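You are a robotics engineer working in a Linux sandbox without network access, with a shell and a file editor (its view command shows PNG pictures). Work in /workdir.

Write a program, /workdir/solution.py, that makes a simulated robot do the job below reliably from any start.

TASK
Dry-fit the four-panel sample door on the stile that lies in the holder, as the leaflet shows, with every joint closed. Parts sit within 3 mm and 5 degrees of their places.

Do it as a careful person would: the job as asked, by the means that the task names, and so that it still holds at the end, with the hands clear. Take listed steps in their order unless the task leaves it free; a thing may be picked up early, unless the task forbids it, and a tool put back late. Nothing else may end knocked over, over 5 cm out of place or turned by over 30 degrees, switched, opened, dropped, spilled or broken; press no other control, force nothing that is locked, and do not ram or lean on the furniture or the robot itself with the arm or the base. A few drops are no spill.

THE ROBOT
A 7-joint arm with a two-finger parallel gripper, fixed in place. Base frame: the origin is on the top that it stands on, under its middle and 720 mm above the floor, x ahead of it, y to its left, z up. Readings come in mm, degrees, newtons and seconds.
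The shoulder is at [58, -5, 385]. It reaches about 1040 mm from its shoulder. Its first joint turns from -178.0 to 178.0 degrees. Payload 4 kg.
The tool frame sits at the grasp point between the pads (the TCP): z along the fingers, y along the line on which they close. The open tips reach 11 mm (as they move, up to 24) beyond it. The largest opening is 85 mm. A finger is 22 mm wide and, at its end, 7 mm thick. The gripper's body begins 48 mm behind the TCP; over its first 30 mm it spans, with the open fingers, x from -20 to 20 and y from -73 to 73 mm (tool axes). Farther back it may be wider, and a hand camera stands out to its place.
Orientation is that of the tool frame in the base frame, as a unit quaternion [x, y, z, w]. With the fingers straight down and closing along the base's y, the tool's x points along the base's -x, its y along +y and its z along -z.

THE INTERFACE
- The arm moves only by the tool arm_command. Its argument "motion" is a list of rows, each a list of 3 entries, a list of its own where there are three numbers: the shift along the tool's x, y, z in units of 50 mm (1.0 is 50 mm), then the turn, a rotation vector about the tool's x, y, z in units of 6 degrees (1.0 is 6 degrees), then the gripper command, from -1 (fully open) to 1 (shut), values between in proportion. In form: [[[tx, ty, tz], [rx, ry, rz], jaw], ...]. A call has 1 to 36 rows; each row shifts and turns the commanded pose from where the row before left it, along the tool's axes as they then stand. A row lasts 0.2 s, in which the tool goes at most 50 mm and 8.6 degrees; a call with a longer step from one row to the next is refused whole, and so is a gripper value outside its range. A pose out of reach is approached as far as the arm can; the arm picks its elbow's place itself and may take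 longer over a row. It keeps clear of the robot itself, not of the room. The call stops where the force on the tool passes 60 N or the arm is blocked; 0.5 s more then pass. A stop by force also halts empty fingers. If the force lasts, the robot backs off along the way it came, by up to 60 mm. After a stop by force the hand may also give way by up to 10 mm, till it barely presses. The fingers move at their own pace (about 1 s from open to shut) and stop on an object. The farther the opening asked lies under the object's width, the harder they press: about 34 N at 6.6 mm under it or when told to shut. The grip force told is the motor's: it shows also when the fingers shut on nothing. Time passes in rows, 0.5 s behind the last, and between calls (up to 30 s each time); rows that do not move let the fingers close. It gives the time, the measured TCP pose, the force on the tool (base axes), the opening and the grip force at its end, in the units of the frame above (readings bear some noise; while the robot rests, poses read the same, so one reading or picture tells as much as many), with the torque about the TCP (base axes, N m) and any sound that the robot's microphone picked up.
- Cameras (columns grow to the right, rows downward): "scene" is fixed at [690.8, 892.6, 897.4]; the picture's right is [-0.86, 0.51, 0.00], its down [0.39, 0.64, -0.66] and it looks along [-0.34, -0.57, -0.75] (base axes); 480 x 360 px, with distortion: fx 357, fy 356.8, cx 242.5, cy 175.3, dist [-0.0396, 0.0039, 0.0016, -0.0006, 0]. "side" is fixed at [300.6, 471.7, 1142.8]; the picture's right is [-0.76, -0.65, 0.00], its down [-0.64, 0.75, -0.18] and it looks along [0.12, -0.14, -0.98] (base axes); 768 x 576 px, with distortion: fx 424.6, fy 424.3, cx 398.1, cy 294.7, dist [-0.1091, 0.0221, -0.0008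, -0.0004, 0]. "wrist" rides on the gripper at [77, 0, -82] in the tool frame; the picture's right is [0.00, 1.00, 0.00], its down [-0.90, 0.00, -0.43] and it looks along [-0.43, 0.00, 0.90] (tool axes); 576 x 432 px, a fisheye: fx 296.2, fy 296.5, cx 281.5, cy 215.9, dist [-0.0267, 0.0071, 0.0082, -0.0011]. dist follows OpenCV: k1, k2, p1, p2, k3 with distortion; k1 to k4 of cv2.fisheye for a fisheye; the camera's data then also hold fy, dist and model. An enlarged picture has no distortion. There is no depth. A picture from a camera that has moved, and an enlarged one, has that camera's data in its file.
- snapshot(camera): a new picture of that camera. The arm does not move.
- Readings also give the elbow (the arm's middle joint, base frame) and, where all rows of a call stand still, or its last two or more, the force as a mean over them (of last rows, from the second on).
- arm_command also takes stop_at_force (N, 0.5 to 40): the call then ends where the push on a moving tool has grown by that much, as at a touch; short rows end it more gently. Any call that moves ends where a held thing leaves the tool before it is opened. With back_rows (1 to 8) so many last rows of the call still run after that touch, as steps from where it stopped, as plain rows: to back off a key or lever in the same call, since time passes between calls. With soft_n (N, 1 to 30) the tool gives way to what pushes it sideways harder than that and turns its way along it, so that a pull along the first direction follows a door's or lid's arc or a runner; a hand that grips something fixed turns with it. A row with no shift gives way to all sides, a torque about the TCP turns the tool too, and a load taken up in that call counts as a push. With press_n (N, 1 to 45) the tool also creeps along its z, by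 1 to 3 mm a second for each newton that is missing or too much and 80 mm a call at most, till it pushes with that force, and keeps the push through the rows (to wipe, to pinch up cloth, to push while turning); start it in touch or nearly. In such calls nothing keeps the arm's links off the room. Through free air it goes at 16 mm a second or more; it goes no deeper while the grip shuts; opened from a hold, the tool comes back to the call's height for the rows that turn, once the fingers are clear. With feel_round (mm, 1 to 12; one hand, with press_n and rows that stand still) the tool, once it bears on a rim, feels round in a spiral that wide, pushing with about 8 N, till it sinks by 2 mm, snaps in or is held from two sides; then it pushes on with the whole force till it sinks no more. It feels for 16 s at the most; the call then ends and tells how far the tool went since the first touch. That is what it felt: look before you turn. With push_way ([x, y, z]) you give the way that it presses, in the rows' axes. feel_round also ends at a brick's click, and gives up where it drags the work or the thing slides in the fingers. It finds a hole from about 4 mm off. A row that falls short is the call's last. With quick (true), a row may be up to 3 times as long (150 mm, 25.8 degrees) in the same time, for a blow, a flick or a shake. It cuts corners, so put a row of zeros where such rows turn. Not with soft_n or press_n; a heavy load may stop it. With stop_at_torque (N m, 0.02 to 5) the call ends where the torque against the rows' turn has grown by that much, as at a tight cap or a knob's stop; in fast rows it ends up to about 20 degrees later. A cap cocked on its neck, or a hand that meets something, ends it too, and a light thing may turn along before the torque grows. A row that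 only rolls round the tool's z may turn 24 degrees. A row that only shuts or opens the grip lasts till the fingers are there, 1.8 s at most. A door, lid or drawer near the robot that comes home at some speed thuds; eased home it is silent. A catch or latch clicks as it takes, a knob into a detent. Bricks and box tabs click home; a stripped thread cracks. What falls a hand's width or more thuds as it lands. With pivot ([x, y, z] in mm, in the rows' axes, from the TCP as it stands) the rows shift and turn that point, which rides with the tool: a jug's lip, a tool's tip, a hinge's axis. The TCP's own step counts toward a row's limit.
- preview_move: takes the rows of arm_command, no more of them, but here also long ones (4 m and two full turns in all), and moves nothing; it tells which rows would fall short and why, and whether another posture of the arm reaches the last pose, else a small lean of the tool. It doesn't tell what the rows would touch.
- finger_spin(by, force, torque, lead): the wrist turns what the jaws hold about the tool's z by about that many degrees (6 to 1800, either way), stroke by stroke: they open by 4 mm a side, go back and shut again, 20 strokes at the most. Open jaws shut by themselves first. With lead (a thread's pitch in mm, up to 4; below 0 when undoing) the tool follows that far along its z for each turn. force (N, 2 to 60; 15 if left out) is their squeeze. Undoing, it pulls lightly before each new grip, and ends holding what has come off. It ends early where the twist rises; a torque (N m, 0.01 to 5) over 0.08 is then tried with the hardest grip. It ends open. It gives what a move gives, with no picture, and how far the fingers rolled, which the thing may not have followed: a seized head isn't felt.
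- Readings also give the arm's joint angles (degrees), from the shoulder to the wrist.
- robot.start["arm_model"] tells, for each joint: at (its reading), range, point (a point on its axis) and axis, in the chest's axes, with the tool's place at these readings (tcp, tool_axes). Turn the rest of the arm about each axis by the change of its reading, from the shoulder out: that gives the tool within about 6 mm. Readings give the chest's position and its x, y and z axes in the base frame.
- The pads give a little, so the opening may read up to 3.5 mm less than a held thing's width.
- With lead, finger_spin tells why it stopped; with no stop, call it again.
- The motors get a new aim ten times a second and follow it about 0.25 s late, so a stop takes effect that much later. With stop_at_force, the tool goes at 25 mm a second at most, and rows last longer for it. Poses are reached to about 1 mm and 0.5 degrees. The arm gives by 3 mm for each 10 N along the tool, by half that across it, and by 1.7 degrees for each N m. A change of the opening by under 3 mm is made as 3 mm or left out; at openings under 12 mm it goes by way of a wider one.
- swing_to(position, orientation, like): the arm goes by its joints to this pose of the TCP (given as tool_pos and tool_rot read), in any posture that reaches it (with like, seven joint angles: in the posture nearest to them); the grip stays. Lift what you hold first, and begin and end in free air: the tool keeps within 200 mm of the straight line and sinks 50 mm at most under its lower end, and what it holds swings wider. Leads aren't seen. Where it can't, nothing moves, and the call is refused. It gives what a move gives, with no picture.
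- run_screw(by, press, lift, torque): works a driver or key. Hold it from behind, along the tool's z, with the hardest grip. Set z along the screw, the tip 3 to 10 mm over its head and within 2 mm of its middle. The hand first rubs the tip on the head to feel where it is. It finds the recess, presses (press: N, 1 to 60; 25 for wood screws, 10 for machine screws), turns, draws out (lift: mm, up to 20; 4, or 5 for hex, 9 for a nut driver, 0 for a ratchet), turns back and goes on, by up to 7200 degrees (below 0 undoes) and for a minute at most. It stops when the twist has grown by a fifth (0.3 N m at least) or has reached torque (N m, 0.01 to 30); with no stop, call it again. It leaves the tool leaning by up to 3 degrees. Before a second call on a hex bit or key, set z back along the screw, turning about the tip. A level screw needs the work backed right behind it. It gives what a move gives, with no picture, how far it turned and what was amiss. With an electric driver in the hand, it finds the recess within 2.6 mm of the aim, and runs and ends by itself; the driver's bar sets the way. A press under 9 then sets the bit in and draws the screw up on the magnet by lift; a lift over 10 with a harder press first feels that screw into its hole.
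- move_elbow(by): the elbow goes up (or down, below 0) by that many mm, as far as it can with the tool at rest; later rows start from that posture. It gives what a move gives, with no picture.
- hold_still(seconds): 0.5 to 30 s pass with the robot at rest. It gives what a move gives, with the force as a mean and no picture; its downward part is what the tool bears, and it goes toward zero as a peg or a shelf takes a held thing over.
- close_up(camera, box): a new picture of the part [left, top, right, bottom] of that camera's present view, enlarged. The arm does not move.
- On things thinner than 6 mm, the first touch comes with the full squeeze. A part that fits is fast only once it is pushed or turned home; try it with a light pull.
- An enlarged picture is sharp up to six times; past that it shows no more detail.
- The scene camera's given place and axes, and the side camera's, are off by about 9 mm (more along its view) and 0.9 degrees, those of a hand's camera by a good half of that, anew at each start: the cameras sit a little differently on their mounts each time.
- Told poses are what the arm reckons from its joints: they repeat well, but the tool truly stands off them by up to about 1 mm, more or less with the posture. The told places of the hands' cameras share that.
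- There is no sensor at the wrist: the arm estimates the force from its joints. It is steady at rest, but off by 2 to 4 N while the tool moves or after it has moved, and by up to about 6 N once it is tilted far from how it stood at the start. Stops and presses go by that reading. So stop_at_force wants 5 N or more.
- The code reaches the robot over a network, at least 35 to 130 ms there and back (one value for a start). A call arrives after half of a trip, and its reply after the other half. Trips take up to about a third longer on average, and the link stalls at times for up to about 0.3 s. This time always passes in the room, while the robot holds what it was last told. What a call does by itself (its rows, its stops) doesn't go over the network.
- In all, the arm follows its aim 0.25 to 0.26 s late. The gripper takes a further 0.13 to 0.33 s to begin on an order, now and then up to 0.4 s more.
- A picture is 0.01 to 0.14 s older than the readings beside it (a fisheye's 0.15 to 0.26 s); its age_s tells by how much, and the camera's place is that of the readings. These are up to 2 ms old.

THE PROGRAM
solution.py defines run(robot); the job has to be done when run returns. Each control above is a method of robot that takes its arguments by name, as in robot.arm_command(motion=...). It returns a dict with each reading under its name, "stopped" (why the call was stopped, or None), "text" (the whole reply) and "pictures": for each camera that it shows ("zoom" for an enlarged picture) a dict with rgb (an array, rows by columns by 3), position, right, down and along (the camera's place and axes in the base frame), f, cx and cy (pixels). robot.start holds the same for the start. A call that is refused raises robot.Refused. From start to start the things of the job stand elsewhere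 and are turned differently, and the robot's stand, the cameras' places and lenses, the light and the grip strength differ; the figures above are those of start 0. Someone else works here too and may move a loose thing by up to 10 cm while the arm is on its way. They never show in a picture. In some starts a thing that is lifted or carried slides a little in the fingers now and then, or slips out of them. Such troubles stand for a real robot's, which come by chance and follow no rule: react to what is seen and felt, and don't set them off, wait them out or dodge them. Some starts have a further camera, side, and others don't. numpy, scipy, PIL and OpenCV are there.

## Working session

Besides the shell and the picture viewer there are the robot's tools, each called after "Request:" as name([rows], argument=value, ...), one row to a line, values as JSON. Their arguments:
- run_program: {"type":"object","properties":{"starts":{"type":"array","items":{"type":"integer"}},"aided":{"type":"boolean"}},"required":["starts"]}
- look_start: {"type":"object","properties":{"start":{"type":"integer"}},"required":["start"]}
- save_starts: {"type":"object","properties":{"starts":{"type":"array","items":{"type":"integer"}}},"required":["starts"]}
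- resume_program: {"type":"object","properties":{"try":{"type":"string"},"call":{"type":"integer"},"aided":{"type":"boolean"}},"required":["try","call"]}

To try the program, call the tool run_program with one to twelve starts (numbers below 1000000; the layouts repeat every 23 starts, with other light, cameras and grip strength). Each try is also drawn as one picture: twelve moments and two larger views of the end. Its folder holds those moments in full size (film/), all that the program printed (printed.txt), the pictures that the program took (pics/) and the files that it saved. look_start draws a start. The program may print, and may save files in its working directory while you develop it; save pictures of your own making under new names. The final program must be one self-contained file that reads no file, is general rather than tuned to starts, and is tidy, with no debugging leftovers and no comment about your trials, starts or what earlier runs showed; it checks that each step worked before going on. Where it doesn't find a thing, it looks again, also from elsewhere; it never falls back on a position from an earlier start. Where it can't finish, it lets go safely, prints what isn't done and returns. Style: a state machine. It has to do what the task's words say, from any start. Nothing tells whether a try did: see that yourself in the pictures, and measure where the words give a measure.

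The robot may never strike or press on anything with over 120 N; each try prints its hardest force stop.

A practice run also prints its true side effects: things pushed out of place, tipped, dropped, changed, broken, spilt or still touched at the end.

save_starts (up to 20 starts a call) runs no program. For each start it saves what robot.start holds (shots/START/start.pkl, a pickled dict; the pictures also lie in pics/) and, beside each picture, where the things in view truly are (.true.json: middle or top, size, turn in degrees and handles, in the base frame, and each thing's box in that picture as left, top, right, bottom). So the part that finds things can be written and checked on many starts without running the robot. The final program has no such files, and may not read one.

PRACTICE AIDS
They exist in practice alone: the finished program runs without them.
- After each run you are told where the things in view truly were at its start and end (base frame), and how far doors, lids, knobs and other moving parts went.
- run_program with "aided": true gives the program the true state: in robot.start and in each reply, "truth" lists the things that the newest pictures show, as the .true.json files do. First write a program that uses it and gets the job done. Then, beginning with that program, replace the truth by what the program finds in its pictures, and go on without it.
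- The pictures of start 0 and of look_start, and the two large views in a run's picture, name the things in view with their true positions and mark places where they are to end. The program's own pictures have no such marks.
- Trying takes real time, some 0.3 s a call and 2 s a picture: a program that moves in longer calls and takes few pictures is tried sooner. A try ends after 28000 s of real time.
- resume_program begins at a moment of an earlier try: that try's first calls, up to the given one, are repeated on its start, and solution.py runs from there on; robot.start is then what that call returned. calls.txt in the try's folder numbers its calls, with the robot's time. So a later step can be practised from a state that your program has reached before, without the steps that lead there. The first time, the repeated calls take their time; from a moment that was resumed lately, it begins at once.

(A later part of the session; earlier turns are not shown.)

Request:
run_program(starts=[0,1,2,3,4,5,6,7,8,9,10,11], aided=true)

```text
start 0: the program ran to its end; ended at 26 s after 11 calls; force stops 0; side effects: none; picture: runs/009_start0/film.png
truly, at the start (base frame, mm): door stile middle [368.0, 292.0, 20.0], turned 93.0 degrees; wide door rail middle [223.0, -103.0, 104.0], turned 92.0 degrees; lock rail middle [423.0, -96.0, 104.0], turned 92.0 degrees; narrow door rail middle [323.0, -99.0, 104.0], turned 92.0 degrees; short raised panel middle [395.0, 632.0, 47.0], turned 101.0 degrees; short raised panel middle [277.0, 609.0, 47.0], turned 101.0 degrees; short muntin middle [433.0, 411.0, 15.0], turned 85.0 degrees; long raised panel middle [336.0, 621.0, 47.0], turned 101.0 degrees; long raised panel middle [218.0, 597.0, 47.0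], turned 101.0 degrees; long muntin middle [428.0, 190.0, 15.0], turned 95.0 degrees; door stile middle [265.0, 270.0, 32.0], turned 90.0 degrees; rail block middle [323.0, -99.0, 17.0], turned 92.0 degrees
truly, at the end (base frame, mm): door stile middle [368.0, 292.0, 20.0], turned 93.0 degrees; wide door rail middle [223.0, -103.0, 104.0], turned 92.0 degrees; lock rail middle [423.0, -96.0, 104.0], turned 92.0 degrees; narrow door rail middle [323.0, -99.0, 104.0], turned 92.0 degrees; short raised panel middle [395.0, 632.0, 47.0], turned 101.0 degrees; short raised panel middle [277.0, 609.0, 47.0], turned 101.0 degrees; short muntin middle [433.0, 411.0, 15.0], turned 85.0 degrees; long raised panel middle [336.0, 621.0, 47.0], turned 101.0 degrees; long raised panel middle [218.0, 597.0, 47.0], turned 101.0 degrees; long muntin middle [428.0, 190.0, 15.0], turned 95.0 degrees; door stile middle [265.0, 270.0, 32.0], turned 90.0 degrees; leaflet middle [45.0, 552.0, 133.0], turned 97.0 degrees; panel stand middle [306.0, 615.0, 10.0], turned 101.0 degrees
0 (array([ 5.87516781e+01, -6.09502532e+00,  0.00000000e+00,  1.13914638e+02,
        1.07843557e-02,  6.01803910e+01, -4.93814182e-02]), 56.819609033335276)
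[55.9, -5.9, -2.1, 113.6, -0.6, 60.4, 1.2]
-170 (array([ 3.47606896e+01, -2.59669274e+01,  0.00000000e+00,  1.26246855e+02,
        2.05829586e-02,  6.77200890e+01, -9.74094449e-02]), 46.88286363139596)
[45.0, -26.5, 5.1, 126.5, 3.8, 67.7, -6.7]
-380 (array([-2.90197561e+01, -2.90590764e+01,  0.00000000e+00,  1.27401615e+02,
        2.38211907e-02,  6.96574834e+01, -1.13361291e-01]), 43.99596223964803)
[16.2, -33.3, 17.9, 127.9, 16.2, 74.0, -32.4]
170 (array([ 6.86253963e+01,  1.46915159e+01,  0.00000000e+00,  9.09623060e+01,
        6.56877145e-03,  6.23461797e+01, -3.04222089e-02]), 54.65382029346388)
[67.2, 14.7, -1.5, 91.0, 0.4, 62.2, -0.3]
380 (array([ 7.45380260e+01,  4.49193137e+01,  0.00000000e+00,  4.06570020e+01,
        3.93605739e-03,  8.24236850e+01, -1.88749932e-02]), 18.65700198354636)
[73.4, 45.3, -2.9, 40.0, 2.3, 83.0, -1.1]

start 1: the program ran to its end; ended at 22 s after 11 calls; force stops 0; side effects: none; picture: runs/009_start1/film.png
truly, at the start (base frame, mm): door stile middle [369.0, 289.0, 20.0], turned 91.0 degrees; wide door rail middle [181.0, -120.0, 104.0], turned 118.0 degrees; lock rail middle [357.0, -25.0, 104.0], turned 118.0 degrees; narrow door rail middle [269.0, -72.0, 104.0], turned 118.0 degrees; short raised panel middle [363.0, 677.0, 47.0], turned 113.0 degrees; short raised panel middle [253.0, 629.0, 47.0], turned 113.0 degrees; short muntin middle [423.0, 445.0, 15.0], turned 96.0 degrees; long raised panel middle [308.0, 653.0, 47.0], turned 113.0 degrees; long raised panel middle [198.0, 606.0, 47.0], turned 113.0 degrees; long muntin middle [431.0, 228.0, 15.0], turned 89.0 degrees; door stile middle [265.0, 270.0, 32.0], turned 90.0 degrees; leaflet middle [-27.0, 541.0, 133.0], turned 93.0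 degrees; panel stand middle [280.0, 641.0, 10.0], turned 113.0 degrees
truly, at the end (base frame, mm): door stile middle [369.0, 289.0, 20.0], turned 91.0 degrees; wide door rail middle [181.0, -120.0, 104.0], turned 118.0 degrees; lock rail middle [357.0, -25.0, 104.0], turned 118.0 degrees; narrow door rail middle [269.0, -72.0, 104.0], turned 118.0 degrees; short raised panel middle [363.0, 677.0, 47.0], turned 113.0 degrees; short raised panel middle [253.0, 629.0, 47.0], turned 113.0 degrees; short muntin middle [423.0, 445.0, 15.0], turned 96.0 degrees; long raised panel middle [308.0, 653.0, 47.0], turned 113.0 degrees; long raised panel middle [198.0, 606.0, 47.0], turned 113.0 degrees; long muntin middle [431.0, 228.0, 15.0], turned 89.0 degrees; door stile middle [265.0, 270.0, 32.0], turned 90.0 degrees; panel stand middle [280.0, 641.0, 10.0], turned 113.0 degrees; leaflet middle [-27.0, 541.0, 133.0], turned 93.0 degrees
0 (array([ 5.20159970e+01, -4.71950532e+00,  0.00000000e+00,  1.12648194e+02,
        2.59775573e-02,  6.00713349e+01, -1.18877943e-01]), 56.92866509253493)
[55.8, -4.9, 3.7, 112.8, 0.3, 60.0, -0.1]
-170 (array([ 2.58865109e+01, -2.10816530e+01,  0.00000000e+00,  1.23955105e+02,
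        4.23063861e-02,  6.51266144e+01, -1.98368229e-01]), 51.873385635769154)
[37.7, -21.5, 7.3, 124.2, 4.1, 65.3, -6.3]
-380 (array([-2.63825160e+01, -2.08000415e+01,  0.00000000e+00,  1.23811700e+02,
        4.18784013e-02,  6.49884062e+01, -1.96252644e-01]), 52.01159376299701)
[14.4, -24.8, 23.3, 124.5, 14.5, 67.6, -22.9]
170 (array([ 6.42861364e+01,  1.46960611e+01,  0.00000000e+00,  9.08842771e+01,
        1.64032750e-02,  6.24196714e+01, -7.59963888e-02]), 54.58032856904155)
[61.5, 14.8, -3.3, 90.8, 1.0, 62.4, -0.9]
380 (array([ 7.19024503e+01,  4.37376416e+01,  0.00000000e+00,  4.28809752e+01,
        9.95981274e-03,  8.13813873e+01, -4.78206599e-02]), 20.880975214848064)
[69.9, 44.1, -5.1, 42.4, 3.8, 81.7, -1.6]

start 2: the program ran to its end; ended at 24 s after 11 calls; force stops 0; side effects: none; picture: runs/009_start2/film.png
truly, at the start (base frame, mm): door stile middle [365.0, -146.0, 20.0], turned 47.0 degrees; wide door rail middle [-55.0, -218.0, 104.0], turned 53.0 degrees; lock rail middle [105.0, -338.0, 104.0], turned 53.0 degrees; narrow door rail middle [25.0, -278.0, 104.0], turned 53.0 degrees; short raised panel middle [684.0, 148.0, 47.0], turned 61.0 degrees; short raised panel middle [579.0, 206.0, 47.0], turned 61.0 degrees; short muntin middle [537.0, -76.0, 15.0], turned 43.0 degrees; long raised panel middle [631.0, 177.0, 47.0], turned 61.0 degrees; long raised panel middle [526.0, 235.0, 47.0], turned 61.0 degrees; long muntin middle [341.0, -262.0, 15.0], turned 49.0 degrees; door stile middle [308.0, -67.0, 32.0], turned 45.0 degrees
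truly, at the end (base frame, mm): door stile middle [365.0, -146.0, 20.0], turned 47.0 degrees; wide door rail middle [-55.0, -218.0, 104.0], turned 53.0 degrees; lock rail middle [105.0, -338.0, 104.0], turned 53.0 degrees; narrow door rail middle [25.0, -278.0, 104.0], turned 53.0 degrees; short raised panel middle [684.0, 148.0, 47.0], turned 61.0 degrees; short raised panel middle [579.0, 206.0, 47.0], turned 61.0 degrees; short muntin middle [537.0, -76.0, 15.0], turned 43.0 degrees; long raised panel middle [631.0, 177.0, 47.0], turned 61.0 degrees; long raised panel middle [526.0, 235.0, 47.0], turned 61.0 degrees; long muntin middle [341.0, -262.0, 15.0], turned 49.0 degrees; door stile middle [308.0, -67.0, 32.0], turned 45.0 degrees; panel stand middle [605.0, 192.0, 10.0], turned 61.0 degrees; leaflet middle [390.0, 379.0, 133.0], turned 41.0 degrees
0 (array([-1.79070277e+01, -1.97034858e+01,  0.00000000e+00,  1.23248687e+02,
       -5.27079350e-02,  6.44549008e+01,  2.46460591e-01]), 52.545099230960176)
[-16.2, -19.6, 1.3, 123.2, 0.6, 64.5, -0.7]
-170 (array([-5.97906189e+01, -2.29541396e+01,  0.00000000e+00,  1.24877261e+02,
       -5.93735316e-02,  6.60770113e+01,  2.79410977e-01]), 50.306848316787445)
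[-25.5, -25.9, 18.6, 125.5, 12.3, 67.8, -19.9]
-380 (array([-9.57444780e+01, -5.01658063e+00,  0.00000000e+00,  1.12921899e+02,
       -3.42467358e-02,  6.00947219e+01,  1.56739929e-01]), 56.90527809468985)
[-18.5, -16.9, 61.3, 114.1, 20.0, 63.7, -22.6]
170 (array([ 7.13291532e+00, -3.22228787e+00,  0.00000000e+00,  1.11308976e+02,
       -3.27093117e-02,  5.99133492e+01,  1.49549595e-01]), 57.08665077197162)
[28.0, -3.9, 19.7, 111.7, 1.9, 60.0, -2.0]
380 (array([ 2.09623919e+01,  2.09428367e+01,  0.00000000e+00,  8.20105437e+01,
       -1.88073256e-02,  6.50466327e+01,  8.81563622e-02]), 51.95336730753965)
[33.7, 21.2, 19.2, 82.7, -8.6, 65.3, 7.2]

start 3: the program ran to its end; ended at 26 s after 11 calls; force stops 0; side effects: none; picture: runs/009_start3/film.png
truly, at the start (base frame, mm): door stile middle [349.0, 273.0, 20.0], turned 91.0 degrees; wide door rail middle [186.0, -90.0, 104.0], turned 84.0 degrees; lock rail middle [385.0, -110.0, 104.0], turned 84.0 degrees; narrow door rail middle [285.0, -100.0, 104.0], turned 84.0 degrees; short raised panel middle [372.0, 652.0, 47.0], turned 104.0 degrees; short raised panel middle [255.0, 623.0, 47.0], turned 104.0 degrees; short muntin middle [413.0, 388.0, 15.0], turned 92.0 degrees; long raised panel middle [313.0, 638.0, 47.0], turned 104.0 degrees; long raised panel middle [197.0, 608.0, 47.0], turned 104.0 degrees; long muntin middle [422.0, 146.0, 15.0], turned 89.0 degrees; door stile middle [265.0, 270.0, 32.0], turned 90.0 degrees; rail block middle [285.0, -100.0, 17.0], turned 84.0 degrees
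truly, at the end (base frame, mm): door stile middle [349.0, 273.0, 20.0], turned 91.0 degrees; wide door rail middle [186.0, -90.0, 104.0], turned 84.0 degrees; lock rail middle [385.0, -110.0, 104.0], turned 84.0 degrees; narrow door rail middle [285.0, -100.0, 104.0], turned 84.0 degrees; short raised panel middle [372.0, 652.0, 47.0], turned 104.0 degrees; short raised panel middle [255.0, 623.0, 47.0], turned 104.0 degrees; short muntin middle [413.0, 388.0, 15.0], turned 92.0 degrees; long raised panel middle [313.0, 638.0, 47.0], turned 104.0 degrees; long raised panel middle [197.0, 608.0, 47.0], turned 104.0 degrees; long muntin middle [422.0, 146.0, 15.0], turned 89.0 degrees; door stile middle [265.0, 270.0, 32.0], turned 90.0 degrees; panel stand middle [284.0, 630.0, 10.0], turned 104.0 degrees; leaflet middle [11.0, 597.0, 133.0], turned 81.0 degrees
0 (array([ 5.41583265e+01, -5.39831300e-01,  0.00000000e+00,  1.08819531e+02,
       -3.27764473e-02,  5.97203369e+01,  1.49690824e-01]), 57.27966312942046)
[41.8, -0.2, -11.9, 108.6, -0.2, 59.6, 0.8]
-170 (array([ 3.15150016e+01, -1.77189324e+01,  0.00000000e+00,  1.22209341e+02,
       -5.28344901e-02,  6.35096926e+01,  2.46036913e-01]), 53.49030740709349)
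[29.9, -17.7, -0.5, 122.2, -0.8, 63.5, 1.5]
-380 (array([-1.88355375e+01, -2.19365985e+01,  0.00000000e+00,  1.24458017e+02,
       -6.12140671e-02,  6.54787215e+01,  2.87421700e-01]), 51.35495833255131)
[8.2, -24.0, 15.7, 124.9, 9.3, 66.7, -14.8]
170 (array([ 6.51082017e+01,  1.89879771e+01,  0.00000000e+00,  8.49506877e+01,
       -2.09736980e-02,  6.40613513e+01,  9.79075251e-02]), 52.9386486911135)
[55.2, 19.7, -13.7, 84.5, 5.4, 64.3, -4.3]
380 (array([ 7.21557058e+01,  4.47154249e+01,  0.00000000e+00,  4.45355978e+01,
       -2.37987362e-02,  7.07489910e+01,  6.95769195e-02]), 22.535597794436036)
[67.5, 45.6, -13.1, 43.8, 11.1, 71.6, -5.0]

start 4: the program crashed; ended at 4 s after 2 calls; force stops 0; side effects: none; picture: runs/009_start4/film.png
truly, at the start (base frame, mm): door stile middle [367.0, 257.0, 20.0], turned 88.0 degrees; wide door rail middle [178.0, -50.0, 104.0], turned 68.0 degrees; lock rail middle [364.0, -125.0, 104.0], turned 68.0 degrees; narrow door rail middle [271.0, -88.0, 104.0], turned 68.0 degrees; short raised panel middle [355.0, 624.0, 47.0], turned 82.0 degrees; short raised panel middle [237.0, 641.0, 47.0], turned 82.0 degrees; short muntin middle [448.0, 425.0, 15.0], turned 88.0 degrees; long raised panel middle [296.0, 633.0, 47.0], turned 82.0 degrees; long raised panel middle [177.0, 650.0, 47.0], turned 82.0 degrees; long muntin middle [438.0, 151.0, 15.0], turned 87.0 degrees; door stile middle [265.0, 270.0, 32.0], turned 90.0 degrees; leaflet middle [-18.0, 617.0, 133.0], turned 80.0 degrees
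truly, at the end (base frame, mm): door stile middle [367.0, 257.0, 20.0], turned 88.0 degrees; wide door rail middle [178.0, -50.0, 104.0], turned 68.0 degrees; lock rail middle [364.0, -125.0, 104.0], turned 68.0 degrees; narrow door rail middle [271.0, -88.0, 104.0], turned 68.0 degrees; short raised panel middle [355.0, 624.0, 47.0], turned 82.0 degrees; short raised panel middle [237.0, 641.0, 47.0], turned 82.0 degrees; short muntin middle [448.0, 425.0, 15.0], turned 88.0 degrees; long raised panel middle [296.0, 633.0, 47.0], turned 82.0 degrees; long raised panel middle [177.0, 650.0, 47.0], turned 82.0 degrees; long muntin middle [438.0, 151.0, 15.0], turned 87.0 degrees; door stile middle [265.0, 270.0, 32.0], turned 90.0 degrees; leaflet middle [-18.0, 617.0, 133.0], turned 80.0 degrees
0 (array([ 5.44466305e+01, -6.83552323e+00,  0.00000000e+00,  1.14494076e+02,
        3.44972676e-03,  6.03414474e+01, -1.58104611e-02]), 56.658552639681645)
Traceback (most recent call last):
  File "solution.py", line 736, in run
    if first: arm.swing(T)
              ~~~~~~~~~^^^
  File "solution.py", line 691, in swing
    raise Trouble(f"the arm stopped short: {self.stopped}")
<run_path>.Trouble: the arm stopped short: the arm was blocked (arm near the robot's body); the commanded pose is now the measured one

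start 5: the program ran to its end; ended at 24 s after 11 calls; force stops 0; side effects: none; picture: runs/009_start5/film.png
truly, at the start (base frame, mm): door stile middle [370.0, -136.0, 20.0], turned 44.0 degrees; wide door rail middle [-38.0, -240.0, 104.0], turned 63.0 degrees; lock rail middle [141.0, -330.0, 104.0], turned 63.0 degrees; narrow door rail middle [51.0, -285.0, 104.0], turned 63.0 degrees; short raised panel middle [611.0, 60.0, 47.0], turned 14.0 degrees; short raised panel middle [582.0, 176.0, 47.0], turned 14.0 degrees; short muntin middle [484.0, -108.0, 15.0], turned 38.0 degrees; long raised panel middle [596.0, 118.0, 47.0], turned 14.0 degrees; long raised panel middle [567.0, 235.0, 47.0], turned 14.0 degrees; long muntin middle [357.0, -240.0, 15.0], turned 34.0 degrees; door stile middle [308.0, -67.0, 32.0], turned 45.0 degrees
truly, at the end (base frame, mm): door stile middle [370.0, -136.0, 20.0], turned 44.0 degrees; wide door rail middle [-38.0, -240.0, 104.0], turned 63.0 degrees; lock rail middle [141.0, -330.0, 104.0], turned 63.0 degrees; narrow door rail middle [51.0, -285.0, 104.0], turned 63.0 degrees; short raised panel middle [611.0, 60.0, 47.0], turned 14.0 degrees; short raised panel middle [582.0, 176.0, 47.0], turned 14.0 degrees; short muntin middle [484.0, -108.0, 15.0], turned 38.0 degrees; long raised panel middle [596.0, 118.0, 47.0], turned 14.0 degrees; long raised panel middle [567.0, 235.0, 47.0], turned 14.0 degrees; long muntin middle [357.0, -240.0, 15.0], turned 34.0 degrees; door stile middle [308.0, -67.0, 32.0], turned 45.0 degrees; leaflet middle [309.0, 292.0, 133.0], turned 58.0 degrees; panel stand middle [589.0, 147.0, 10.0], turned 14.0 degrees
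0 (array([-1.77820635e+01, -2.11459981e+01,  0.00000000e+00,  1.23909776e+02,
       -2.54183117e-02,  6.52362464e+01,  1.19234385e-01]), 51.76375358800638)
[-16.9, -21.3, 0.9, 124.0, 0.3, 65.1, -0.1]
-170 (array([-6.09613102e+01, -2.33296106e+01,  0.00000000e+00,  1.24961857e+02,
       -2.76063010e-02,  6.63677824e+01,  1.30052056e-01]), 50.09535781724697)
[-28.5, -26.0, 17.7, 125.5, 11.4, 68.1, -18.8]
-380 (array([-9.59071753e+01, -4.37577626e+00,  0.00000000e+00,  1.12263468e+02,
       -1.54321456e-02,  6.01123163e+01,  7.06365547e-02]), 56.88768372297476)
[-20.2, -15.5, 61.5, 113.8, 18.5, 62.8, -20.6]
170 (array([ 8.44300182e+00, -4.74317457e+00,  0.00000000e+00,  1.12589797e+02,
       -1.55786401e-02,  6.01533860e+01,  7.13235731e-02]), 56.846613954037416)
[24.8, -5.2, 14.9, 113.1, 1.9, 60.0, -2.2]
380 (array([ 2.26299855e+01,  1.94890009e+01,  0.00000000e+00,  8.40655579e+01,
       -8.88099938e-03,  6.44454441e+01,  4.15255113e-02]), 52.554555926265294)
[32.1, 19.8, 13.8, 84.0, -5.7, 65.2, 5.0]

start 6: the program ran to its end; ended at 26 s after 11 calls; force stops 0; side effects: none; picture: runs/009_start6/film.png
truly, at the start (base frame, mm): door stile middle [365.0, 259.0, 20.0], turned 92.0 degrees; wide door rail middle [204.0, -123.0, 104.0], turned 111.0 degrees; lock rail middle [390.0, -50.0, 104.0], turned 111.0 degrees; narrow door rail middle [297.0, -87.0, 104.0], turned 111.0 degrees; short raised panel middle [332.0, 587.0, 47.0], turned 82.0 degrees; short raised panel middle [213.0, 604.0, 47.0], turned 82.0 degrees; short muntin middle [429.0, 444.0, 15.0], turned 80.0 degrees; long raised panel middle [272.0, 595.0, 47.0], turned 82.0 degrees; long raised panel middle [153.0, 613.0, 47.0], turned 82.0 degrees; long muntin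 middle [425.0, 206.0, 15.0], turned 84.0 degrees; door stile middle [265.0, 270.0, 32.0], turned 90.0 degrees; rail block middle [297.0, -87.0, 17.0], turned 111.0 degrees
truly, at the end (base frame, mm): door stile middle [365.0, 259.0, 20.0], turned 92.0 degrees; wide door rail middle [204.0, -123.0, 104.0], turned 111.0 degrees; lock rail middle [390.0, -50.0, 104.0], turned 111.0 degrees; narrow door rail middle [297.0, -87.0, 104.0], turned 111.0 degrees; short raised panel middle [332.0, 587.0, 47.0], turned 82.0 degrees; short raised panel middle [213.0, 604.0, 47.0], turned 82.0 degrees; short muntin middle [429.0, 444.0, 15.0], turned 80.0 degrees; long raised panel middle [272.0, 595.0, 47.0], turned 82.0 degrees; long raised panel middle [153.0, 613.0, 47.0], turned 82.0 degrees; long muntin middle [425.0, 206.0, 15.0], turned 84.0 degrees; door stile middle [265.0, 270.0, 32.0], turned 90.0 degrees; panel stand middle [243.0, 600.0, 10.0], turned 82.0 degrees; leaflet middle [-41.0, 554.0, 133.0], turned 95.0 degrees
0 (array([ 5.41853117e+01, -1.00962106e+01,  0.00000000e+00,  1.17098419e+02,
       -2.40021211e-02,  6.09978123e+01,  1.10398244e-01]), 56.00218772114408)
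[52.5, -10.0, -1.3, 117.0, -0.4, 61.1, 1.0]
-170 (array([ 2.46837694e+01, -2.82668867e+01,  0.00000000e+00,  1.27100646e+02,
       -4.57326199e-02,  6.91663216e+01,  2.17353080e-01]), 44.74838446323105)
[38.9, -29.0, 6.9, 127.4, 4.9, 69.4, -8.9]
-380 (array([-3.69609098e+01, -2.51014312e+01,  0.00000000e+00,  1.25865252e+02,
       -3.96131556e-02,  6.72362394e+01,  1.87176791e-01]), 47.83687123675218)
[10.8, -30.2, 22.5, 126.5, 17.4, 71.7, -30.7]
170 (array([ 6.61966698e+01,  1.04976829e+01,  0.00000000e+00,  9.64041411e+01,
       -1.44148328e-02,  6.10981833e+01,  6.63367091e-02]), 55.90181672757256)
[64.2, 10.8, -2.5, 96.0, 0.7, 61.4, -0.8]
380 (array([ 7.31349429e+01,  3.85642065e+01,  0.00000000e+00,  5.26570926e+01,
       -8.48646479e-03,  7.67787038e+01,  4.08083719e-02]), 30.657092641830587)
[71.2, 38.9, -4.7, 52.5, 3.5, 76.8, -1.8]

start 7: the program crashed; ended at 4 s after 2 calls; force stops 0; side effects: none; picture: runs/009_start7/film.png
truly, at the start (base frame, mm): door stile middle [388.0, -142.0, 20.0], turned 45.0 degrees; wide door rail middle [-54.0, -225.0, 104.0], turned 59.0 degrees; lock rail middle [117.0, -330.0, 104.0], turned 59.0 degrees; narrow door rail middle [31.0, -278.0, 104.0], turned 59.0 degrees; short raised panel middle [624.0, 156.0, 47.0], turned 68.0 degrees; short raised panel middle [513.0, 202.0, 47.0], turned 68.0 degrees; short muntin middle [530.0, -84.0, 15.0], turned 35.0 degrees; long raised panel middle [569.0, 179.0, 47.0], turned 68.0 degrees; long raised panel middle [458.0, 224.0, 47.0], turned 68.0 degrees; long muntin middle [369.0, -231.0, 15.0], turned 47.0 degrees; door stile middle [308.0, -67.0, 32.0], turned 45.0 degrees
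truly, at the end (base frame, mm): door stile middle [388.0, -142.0, 20.0], turned 45.0 degrees; wide door rail middle [-54.0, -225.0, 104.0], turned 59.0 degrees; lock rail middle [117.0, -330.0, 104.0], turned 59.0 degrees; narrow door rail middle [31.0, -278.0, 104.0], turned 59.0 degrees; short raised panel middle [624.0, 156.0, 47.0], turned 68.0 degrees; short raised panel middle [513.0, 202.0, 47.0], turned 68.0 degrees; short muntin middle [530.0, -84.0, 15.0], turned 35.0 degrees; long raised panel middle [569.0, 179.0, 47.0], turned 68.0 degrees; long raised panel middle [458.0, 224.0, 47.0], turned 68.0 degrees; long muntin middle [369.0, -231.0, 15.0], turned 47.0 degrees; door stile middle [308.0, -67.0, 32.0], turned 45.0 degrees
0 (array([-1.87449349e+01, -1.85650143e+01,  0.00000000e+00,  1.22620281e+02,
       -3.87554109e-02,  6.39447884e+01,  1.80822962e-01]), 53.0552115974636)
Traceback (most recent call last):
  File "solution.py", line 736, in run
    if first: arm.swing(T)
              ~~~~~~~~~^^^
  File "solution.py", line 688, in swing
    raise Trouble(f"no way to swing the arm: {refusal}") from None
<run_path>.Trouble: no way to swing the arm: it found no way there; nothing moved

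start 8: the program ran to its end; ended at 22 s after 11 calls; force stops 0; side effects: none; picture: runs/009_start8/film.png
truly, at the start (base frame, mm): door stile middle [357.0, 260.0, 20.0], turned 89.0 degrees; wide door rail middle [189.0, -48.0, 104.0], turned 91.0 degrees; lock rail middle [389.0, -45.0, 104.0], turned 91.0 degrees; narrow door rail middle [289.0, -46.0, 104.0], turned 91.0 degrees; short raised panel middle [346.0, 654.0, 47.0], turned 87.0 degrees; short raised panel middle [226.0, 661.0, 47.0], turned 87.0 degrees; short muntin middle [429.0, 420.0, 15.0], turned 74.0 degrees; long raised panel middle [286.0, 658.0, 47.0], turned 87.0 degrees; long raised panel middle [166.0, 665.0, 47.0], turned 87.0 degrees; long muntin middle [430.0, 237.0, 15.0], turned 93.0 degrees; door stile middle [265.0, 270.0, 32.0], turned 90.0 degrees; leaflet middle [17.0, 509.0, 133.0], turned 89.0 degrees; panel stand middle [256.0, 659.0, 10.0], turned 87.0 degrees
truly, at the end (base frame, mm): door stile middle [357.0, 260.0, 20.0], turned 89.0 degrees; wide door rail middle [189.0, -48.0, 104.0], turned 91.0 degrees; lock rail middle [389.0, -45.0, 104.0], turned 91.0 degrees; narrow door rail middle [289.0, -46.0, 104.0], turned 91.0 degrees; short raised panel middle [346.0, 654.0, 47.0], turned 87.0 degrees; short raised panel middle [226.0, 661.0, 47.0], turned 87.0 degrees; short muntin middle [429.0, 420.0, 15.0], turned 74.0 degrees; long raised panel middle [286.0, 658.0, 47.0], turned 87.0 degrees; long raised panel middle [166.0, 665.0, 47.0], turned 87.0 degrees; long muntin middle [430.0, 237.0, 15.0], turned 93.0 degrees; door stile middle [265.0, 270.0, 32.0], turned 90.0 degrees; panel stand middle [256.0, 659.0, 10.0],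 turned 87.0 degrees; leaflet middle [17.0, 509.0, 133.0], turned 89.0 degrees
0 (array([ 5.24582444e+01, -5.71325441e+00,  0.00000000e+00,  1.13526431e+02,
        1.30633297e-02,  6.01868293e+01, -5.98189722e-02]), 56.81317065426006)
[50.5, -5.7, -1.4, 113.7, -0.5, 59.9, 0.6]
-170 (array([ 2.62861745e+01, -2.29736176e+01,  0.00000000e+00,  1.24886689e+02,
        2.22557326e-02,  6.60869472e+01, -1.04738691e-01]), 50.28327753554276)
[38.4, -23.5, 6.8, 125.1, 4.5, 66.3, -7.2]
-380 (array([-2.89335255e+01, -2.30262695e+01,  0.00000000e+00,  1.24911208e+02,
        2.23012771e-02,  6.61150806e+01, -1.04963890e-01]), 50.221981231480086)
[13.6, -27.3, 22.7, 125.3, 15.2, 69.4, -25.5]
170 (array([ 6.42690715e+01,  1.41190613e+01,  0.00000000e+00,  9.16724540e+01,
        8.14117212e-03,  6.22084871e+01, -3.76790308e-02]), 54.791512925402955)
[61.8, 14.5, -2.9, 91.2, 1.0, 62.6, -0.8]
380 (array([ 7.14912978e+01,  4.32051925e+01,  0.00000000e+00,  4.39175902e+01,
        4.90906950e-03,  8.08772183e+01, -2.35815563e-02]), 21.917590151541226)
[69.6, 43.4, -4.6, 43.9, 3.6, 80.7, -1.6]

start 9: the program ran to its end; ended at 25 s after 11 calls; force stops 0; side effects: none; picture: runs/009_start9/film.png
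truly, at the start (base frame, mm): door stile middle [363.0, 268.0, 20.0], turned 94.0 degrees; wide door rail middle [171.0, -198.0, 104.0], turned 117.0 degrees; lock rail middle [350.0, -107.0, 104.0], turned 117.0 degrees; narrow door rail middle [261.0, -153.0, 104.0], turned 117.0 degrees; short raised panel middle [394.0, 585.0, 47.0], turned 78.0 degrees; short raised panel middle [277.0, 611.0, 47.0], turned 78.0 degrees; short muntin middle [427.0, 344.0, 15.0], turned 92.0 degrees; long raised panel middle [335.0, 598.0, 47.0], turned 78.0 degrees; long raised panel middle [218.0, 623.0, 47.0], turned 78.0 degrees; long muntin middle [424.0, 153.0, 15.0], turned 86.0 degrees; door stile middle [265.0, 220.0, 32.0], turned 90.0 degrees
truly, at the end (base frame, mm): door stile middle [363.0, 268.0, 20.0], turned 94.0 degrees; wide door rail middle [171.0, -198.0, 104.0], turned 117.0 degrees; lock rail middle [350.0, -107.0, 104.0], turned 117.0 degrees; narrow door rail middle [261.0, -153.0, 104.0], turned 117.0 degrees; short raised panel middle [394.0, 585.0, 47.0], turned 78.0 degrees; short raised panel middle [277.0, 611.0, 47.0], turned 78.0 degrees; short muntin middle [427.0, 344.0, 15.0], turned 92.0 degrees; long raised panel middle [335.0, 598.0, 47.0], turned 78.0 degrees; long raised panel middle [218.0, 623.0, 47.0], turned 78.0 degrees; long muntin middle [424.0, 153.0, 15.0], turned 86.0 degrees; door stile middle [265.0, 220.0, 32.0], turned 90.0 degrees; leaflet middle [14.0, 532.0, 133.0], turned 91.0 degrees; panel stand middle [306.0, 604.0, 10.0], turned 78.0 degrees
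0 (array([ 4.19031359e+01, -1.52305469e+01,  0.00000000e+00,  1.20581313e+02,
        2.78438684e-02,  6.26492622e+01, -1.29143825e-01]), 54.35073776952228)
[40.5, -15.1, -0.5, 120.4, -0.4, 62.8, 0.8]
-170 (array([ 3.84417483e+00, -2.63075167e+01,  0.00000000e+00,  1.26277392e+02,
        4.17056810e-02,  6.80301911e+01, -1.97564445e-01]), 46.806519307711625)
[22.5, -27.4, 9.4, 126.6, 6.7, 68.6, -11.9]
-380 (array([-4.37459410e+01, -1.38079985e+01,  0.00000000e+00,  1.19654258e+02,
        2.66713324e-02,  6.21537659e+01, -1.23407121e-01]), 54.84623412737611)
[3.6, -18.9, 33.3, 120.4, 14.5, 64.4, -19.5]
170 (array([ 5.99441582e+01,  3.69061695e+00,  0.00000000e+00,  1.04305613e+02,
        1.68705861e-02,  6.00037802e+01, -7.71732864e-02]), 56.99621975237923)
[49.7, 4.2, -10.7, 103.8, 0.9, 60.3, -0.7]
380 (array([ 7.00489605e+01,  2.92833664e+01,  0.00000000e+00,  6.88063363e+01,
        9.81178857e-03,  6.99103011e+01, -4.67224912e-02]), 46.80633632758534)
[64.4, 29.9, -9.8, 68.3, 5.6, 70.4, -3.9]

start 10: the program ran to its end; ended at 26 s after 11 calls; force stops 0; side effects: none; picture: runs/009_start10/film.png
truly, at the start (base frame, mm): door stile middle [366.0, 314.0, 20.0], turned 88.0 degrees; wide door rail middle [205.0, -72.0, 104.0], turned 75.0 degrees; lock rail middle [398.0, -123.0, 104.0], turned 75.0 degrees; narrow door rail middle [302.0, -98.0, 104.0], turned 75.0 degrees; short raised panel middle [361.0, 657.0, 47.0], turned 86.0 degrees; short raised panel middle [242.0, 666.0, 47.0], turned 86.0 degrees; short muntin middle [431.0, 382.0, 15.0], turned 91.0 degrees; long raised panel middle [302.0, 661.0, 47.0], turned 86.0 degrees; long raised panel middle [182.0, 670.0, 47.0], turned 86.0 degrees; long muntin middle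 [428.0, 137.0, 15.0], turned 98.0 degrees; door stile middle [265.0, 270.0, 32.0], turned 90.0 degrees
truly, at the end (base frame, mm): door stile middle [366.0, 314.0, 20.0], turned 88.0 degrees; wide door rail middle [205.0, -72.0, 104.0], turned 75.0 degrees; lock rail middle [398.0, -123.0, 104.0], turned 75.0 degrees; narrow door rail middle [302.0, -98.0, 104.0], turned 75.0 degrees; short raised panel middle [361.0, 657.0, 47.0], turned 86.0 degrees; short raised panel middle [242.0, 666.0, 47.0], turned 86.0 degrees; short muntin middle [431.0, 382.0, 15.0], turned 91.0 degrees; long raised panel middle [302.0, 661.0, 47.0], turned 86.0 degrees; long raised panel middle [182.0, 670.0, 47.0], turned 86.0 degrees; long muntin middle [428.0, 137.0, 15.0], turned 98.0 degrees; door stile middle [265.0, 270.0, 32.0], turned 90.0 degrees; panel stand middle [272.0, 663.0, 10.0], turned 86.0 degrees
0 (array([ 5.10514622e+01, -7.93357459e+00,  0.00000000e+00,  1.15389060e+02,
        3.96029339e-02,  6.05445696e+01, -1.81708352e-01]), 56.4554304030937)
[48.9, -7.8, -1.7, 115.3, -0.2, 60.6, 0.4]
-170 (array([ 2.21022609e+01, -2.38880292e+01,  0.00000000e+00,  1.25314221e+02,
        6.59844976e-02,  6.65739725e+01, -3.11079359e-01]), 49.21444753491684)
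[35.9, -24.7, 7.6, 125.6, 5.0, 66.8, -8.1]
-380 (array([-3.17399661e+01, -2.05148636e+01,  0.00000000e+00,  1.23687213e+02,
        5.80861015e-02,  6.48277749e+01, -2.72028956e-01]), 52.17222506973374)
[12.1, -25.3, 25.4, 124.3, 15.4, 67.8, -24.0]
170 (array([ 6.42052059e+01,  1.16281035e+01,  0.00000000e+00,  9.49488777e+01,
        2.45908354e-02,  6.14230401e+01, -1.13359609e-01]), 55.576959889788355)
[61.0, 11.9, -4.1, 94.8, 1.4, 61.5, -1.4]
380 (array([ 7.21058286e+01,  3.93851837e+01,  0.00000000e+00,  5.11169262e+01,
        1.46905507e-02,  7.74978990e+01, -7.06549502e-02]), 29.11692623239636)
[69.5, 39.8, -6.3, 50.8, 4.7, 77.8, -2.2]

start 11: the program crashed; ended at 4 s after 2 calls; force stops 0; side effects: none; picture: runs/009_start11/film.png
truly, at the start (base frame, mm): door stile middle [372.0, 302.0, 20.0], turned 91.0 degrees; wide door rail middle [167.0, -107.0, 104.0], turned 103.0 degrees; lock rail middle [362.0, -60.0, 104.0], turned 103.0 degrees; narrow door rail middle [265.0, -83.0, 104.0], turned 103.0 degrees; short raised panel middle [410.0, 648.0, 47.0], turned 92.0 degrees; short raised panel middle [290.0, 644.0, 47.0], turned 92.0 degrees; short muntin middle [421.0, 382.0, 15.0], turned 91.0 degrees; long raised panel middle [350.0, 646.0, 47.0], turned 92.0 degrees; long raised panel middle [230.0, 642.0, 47.0], turned 92.0 degrees; long muntin middle [438.0, 186.0, 15.0], turned 87.0 degrees; door stile middle [265.0, 270.0, 32.0], turned 90.0 degrees; leaflet middle [0.0, 608.0, 133.0], turned 91.0 degrees
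truly, at the end (base frame, mm): door stile middle [372.0, 302.0, 20.0], turned 91.0 degrees; wide door rail middle [167.0, -107.0, 104.0], turned 103.0 degrees; lock rail middle [362.0, -60.0, 104.0], turned 103.0 degrees; narrow door rail middle [265.0, -83.0, 104.0], turned 103.0 degrees; short raised panel middle [410.0, 648.0, 47.0], turned 92.0 degrees; short raised panel middle [290.0, 644.0, 47.0], turned 92.0 degrees; short muntin middle [421.0, 382.0, 15.0], turned 91.0 degrees; long raised panel middle [350.0, 646.0, 47.0], turned 92.0 degrees; long raised panel middle [230.0, 642.0, 47.0], turned 92.0 degrees; long muntin middle [438.0, 186.0, 15.0], turned 87.0 degrees; door stile middle [265.0, 270.0, 32.0], turned 90.0 degrees; leaflet middle [0.0, 608.0, 133.0], turned 91.0 degrees
0 (array([ 4.98163939e+01, -7.67134348e+00,  0.00000000e+00,  1.15134223e+02,
        2.24435002e-02,  6.05371384e+01, -1.02972206e-01]), 56.46286156838544)
Traceback (most recent call last):
  File "solution.py", line 736, in run
    if first: arm.swing(T)
              ~~~~~~~~~^^^
  File "solution.py", line 691, in swing
    raise Trouble(f"the arm stopped short: {self.stopped}")
<run_path>.Trouble: the arm stopped short: the arm was blocked (arm near the robot's body); the commanded pose is now the measured one
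```

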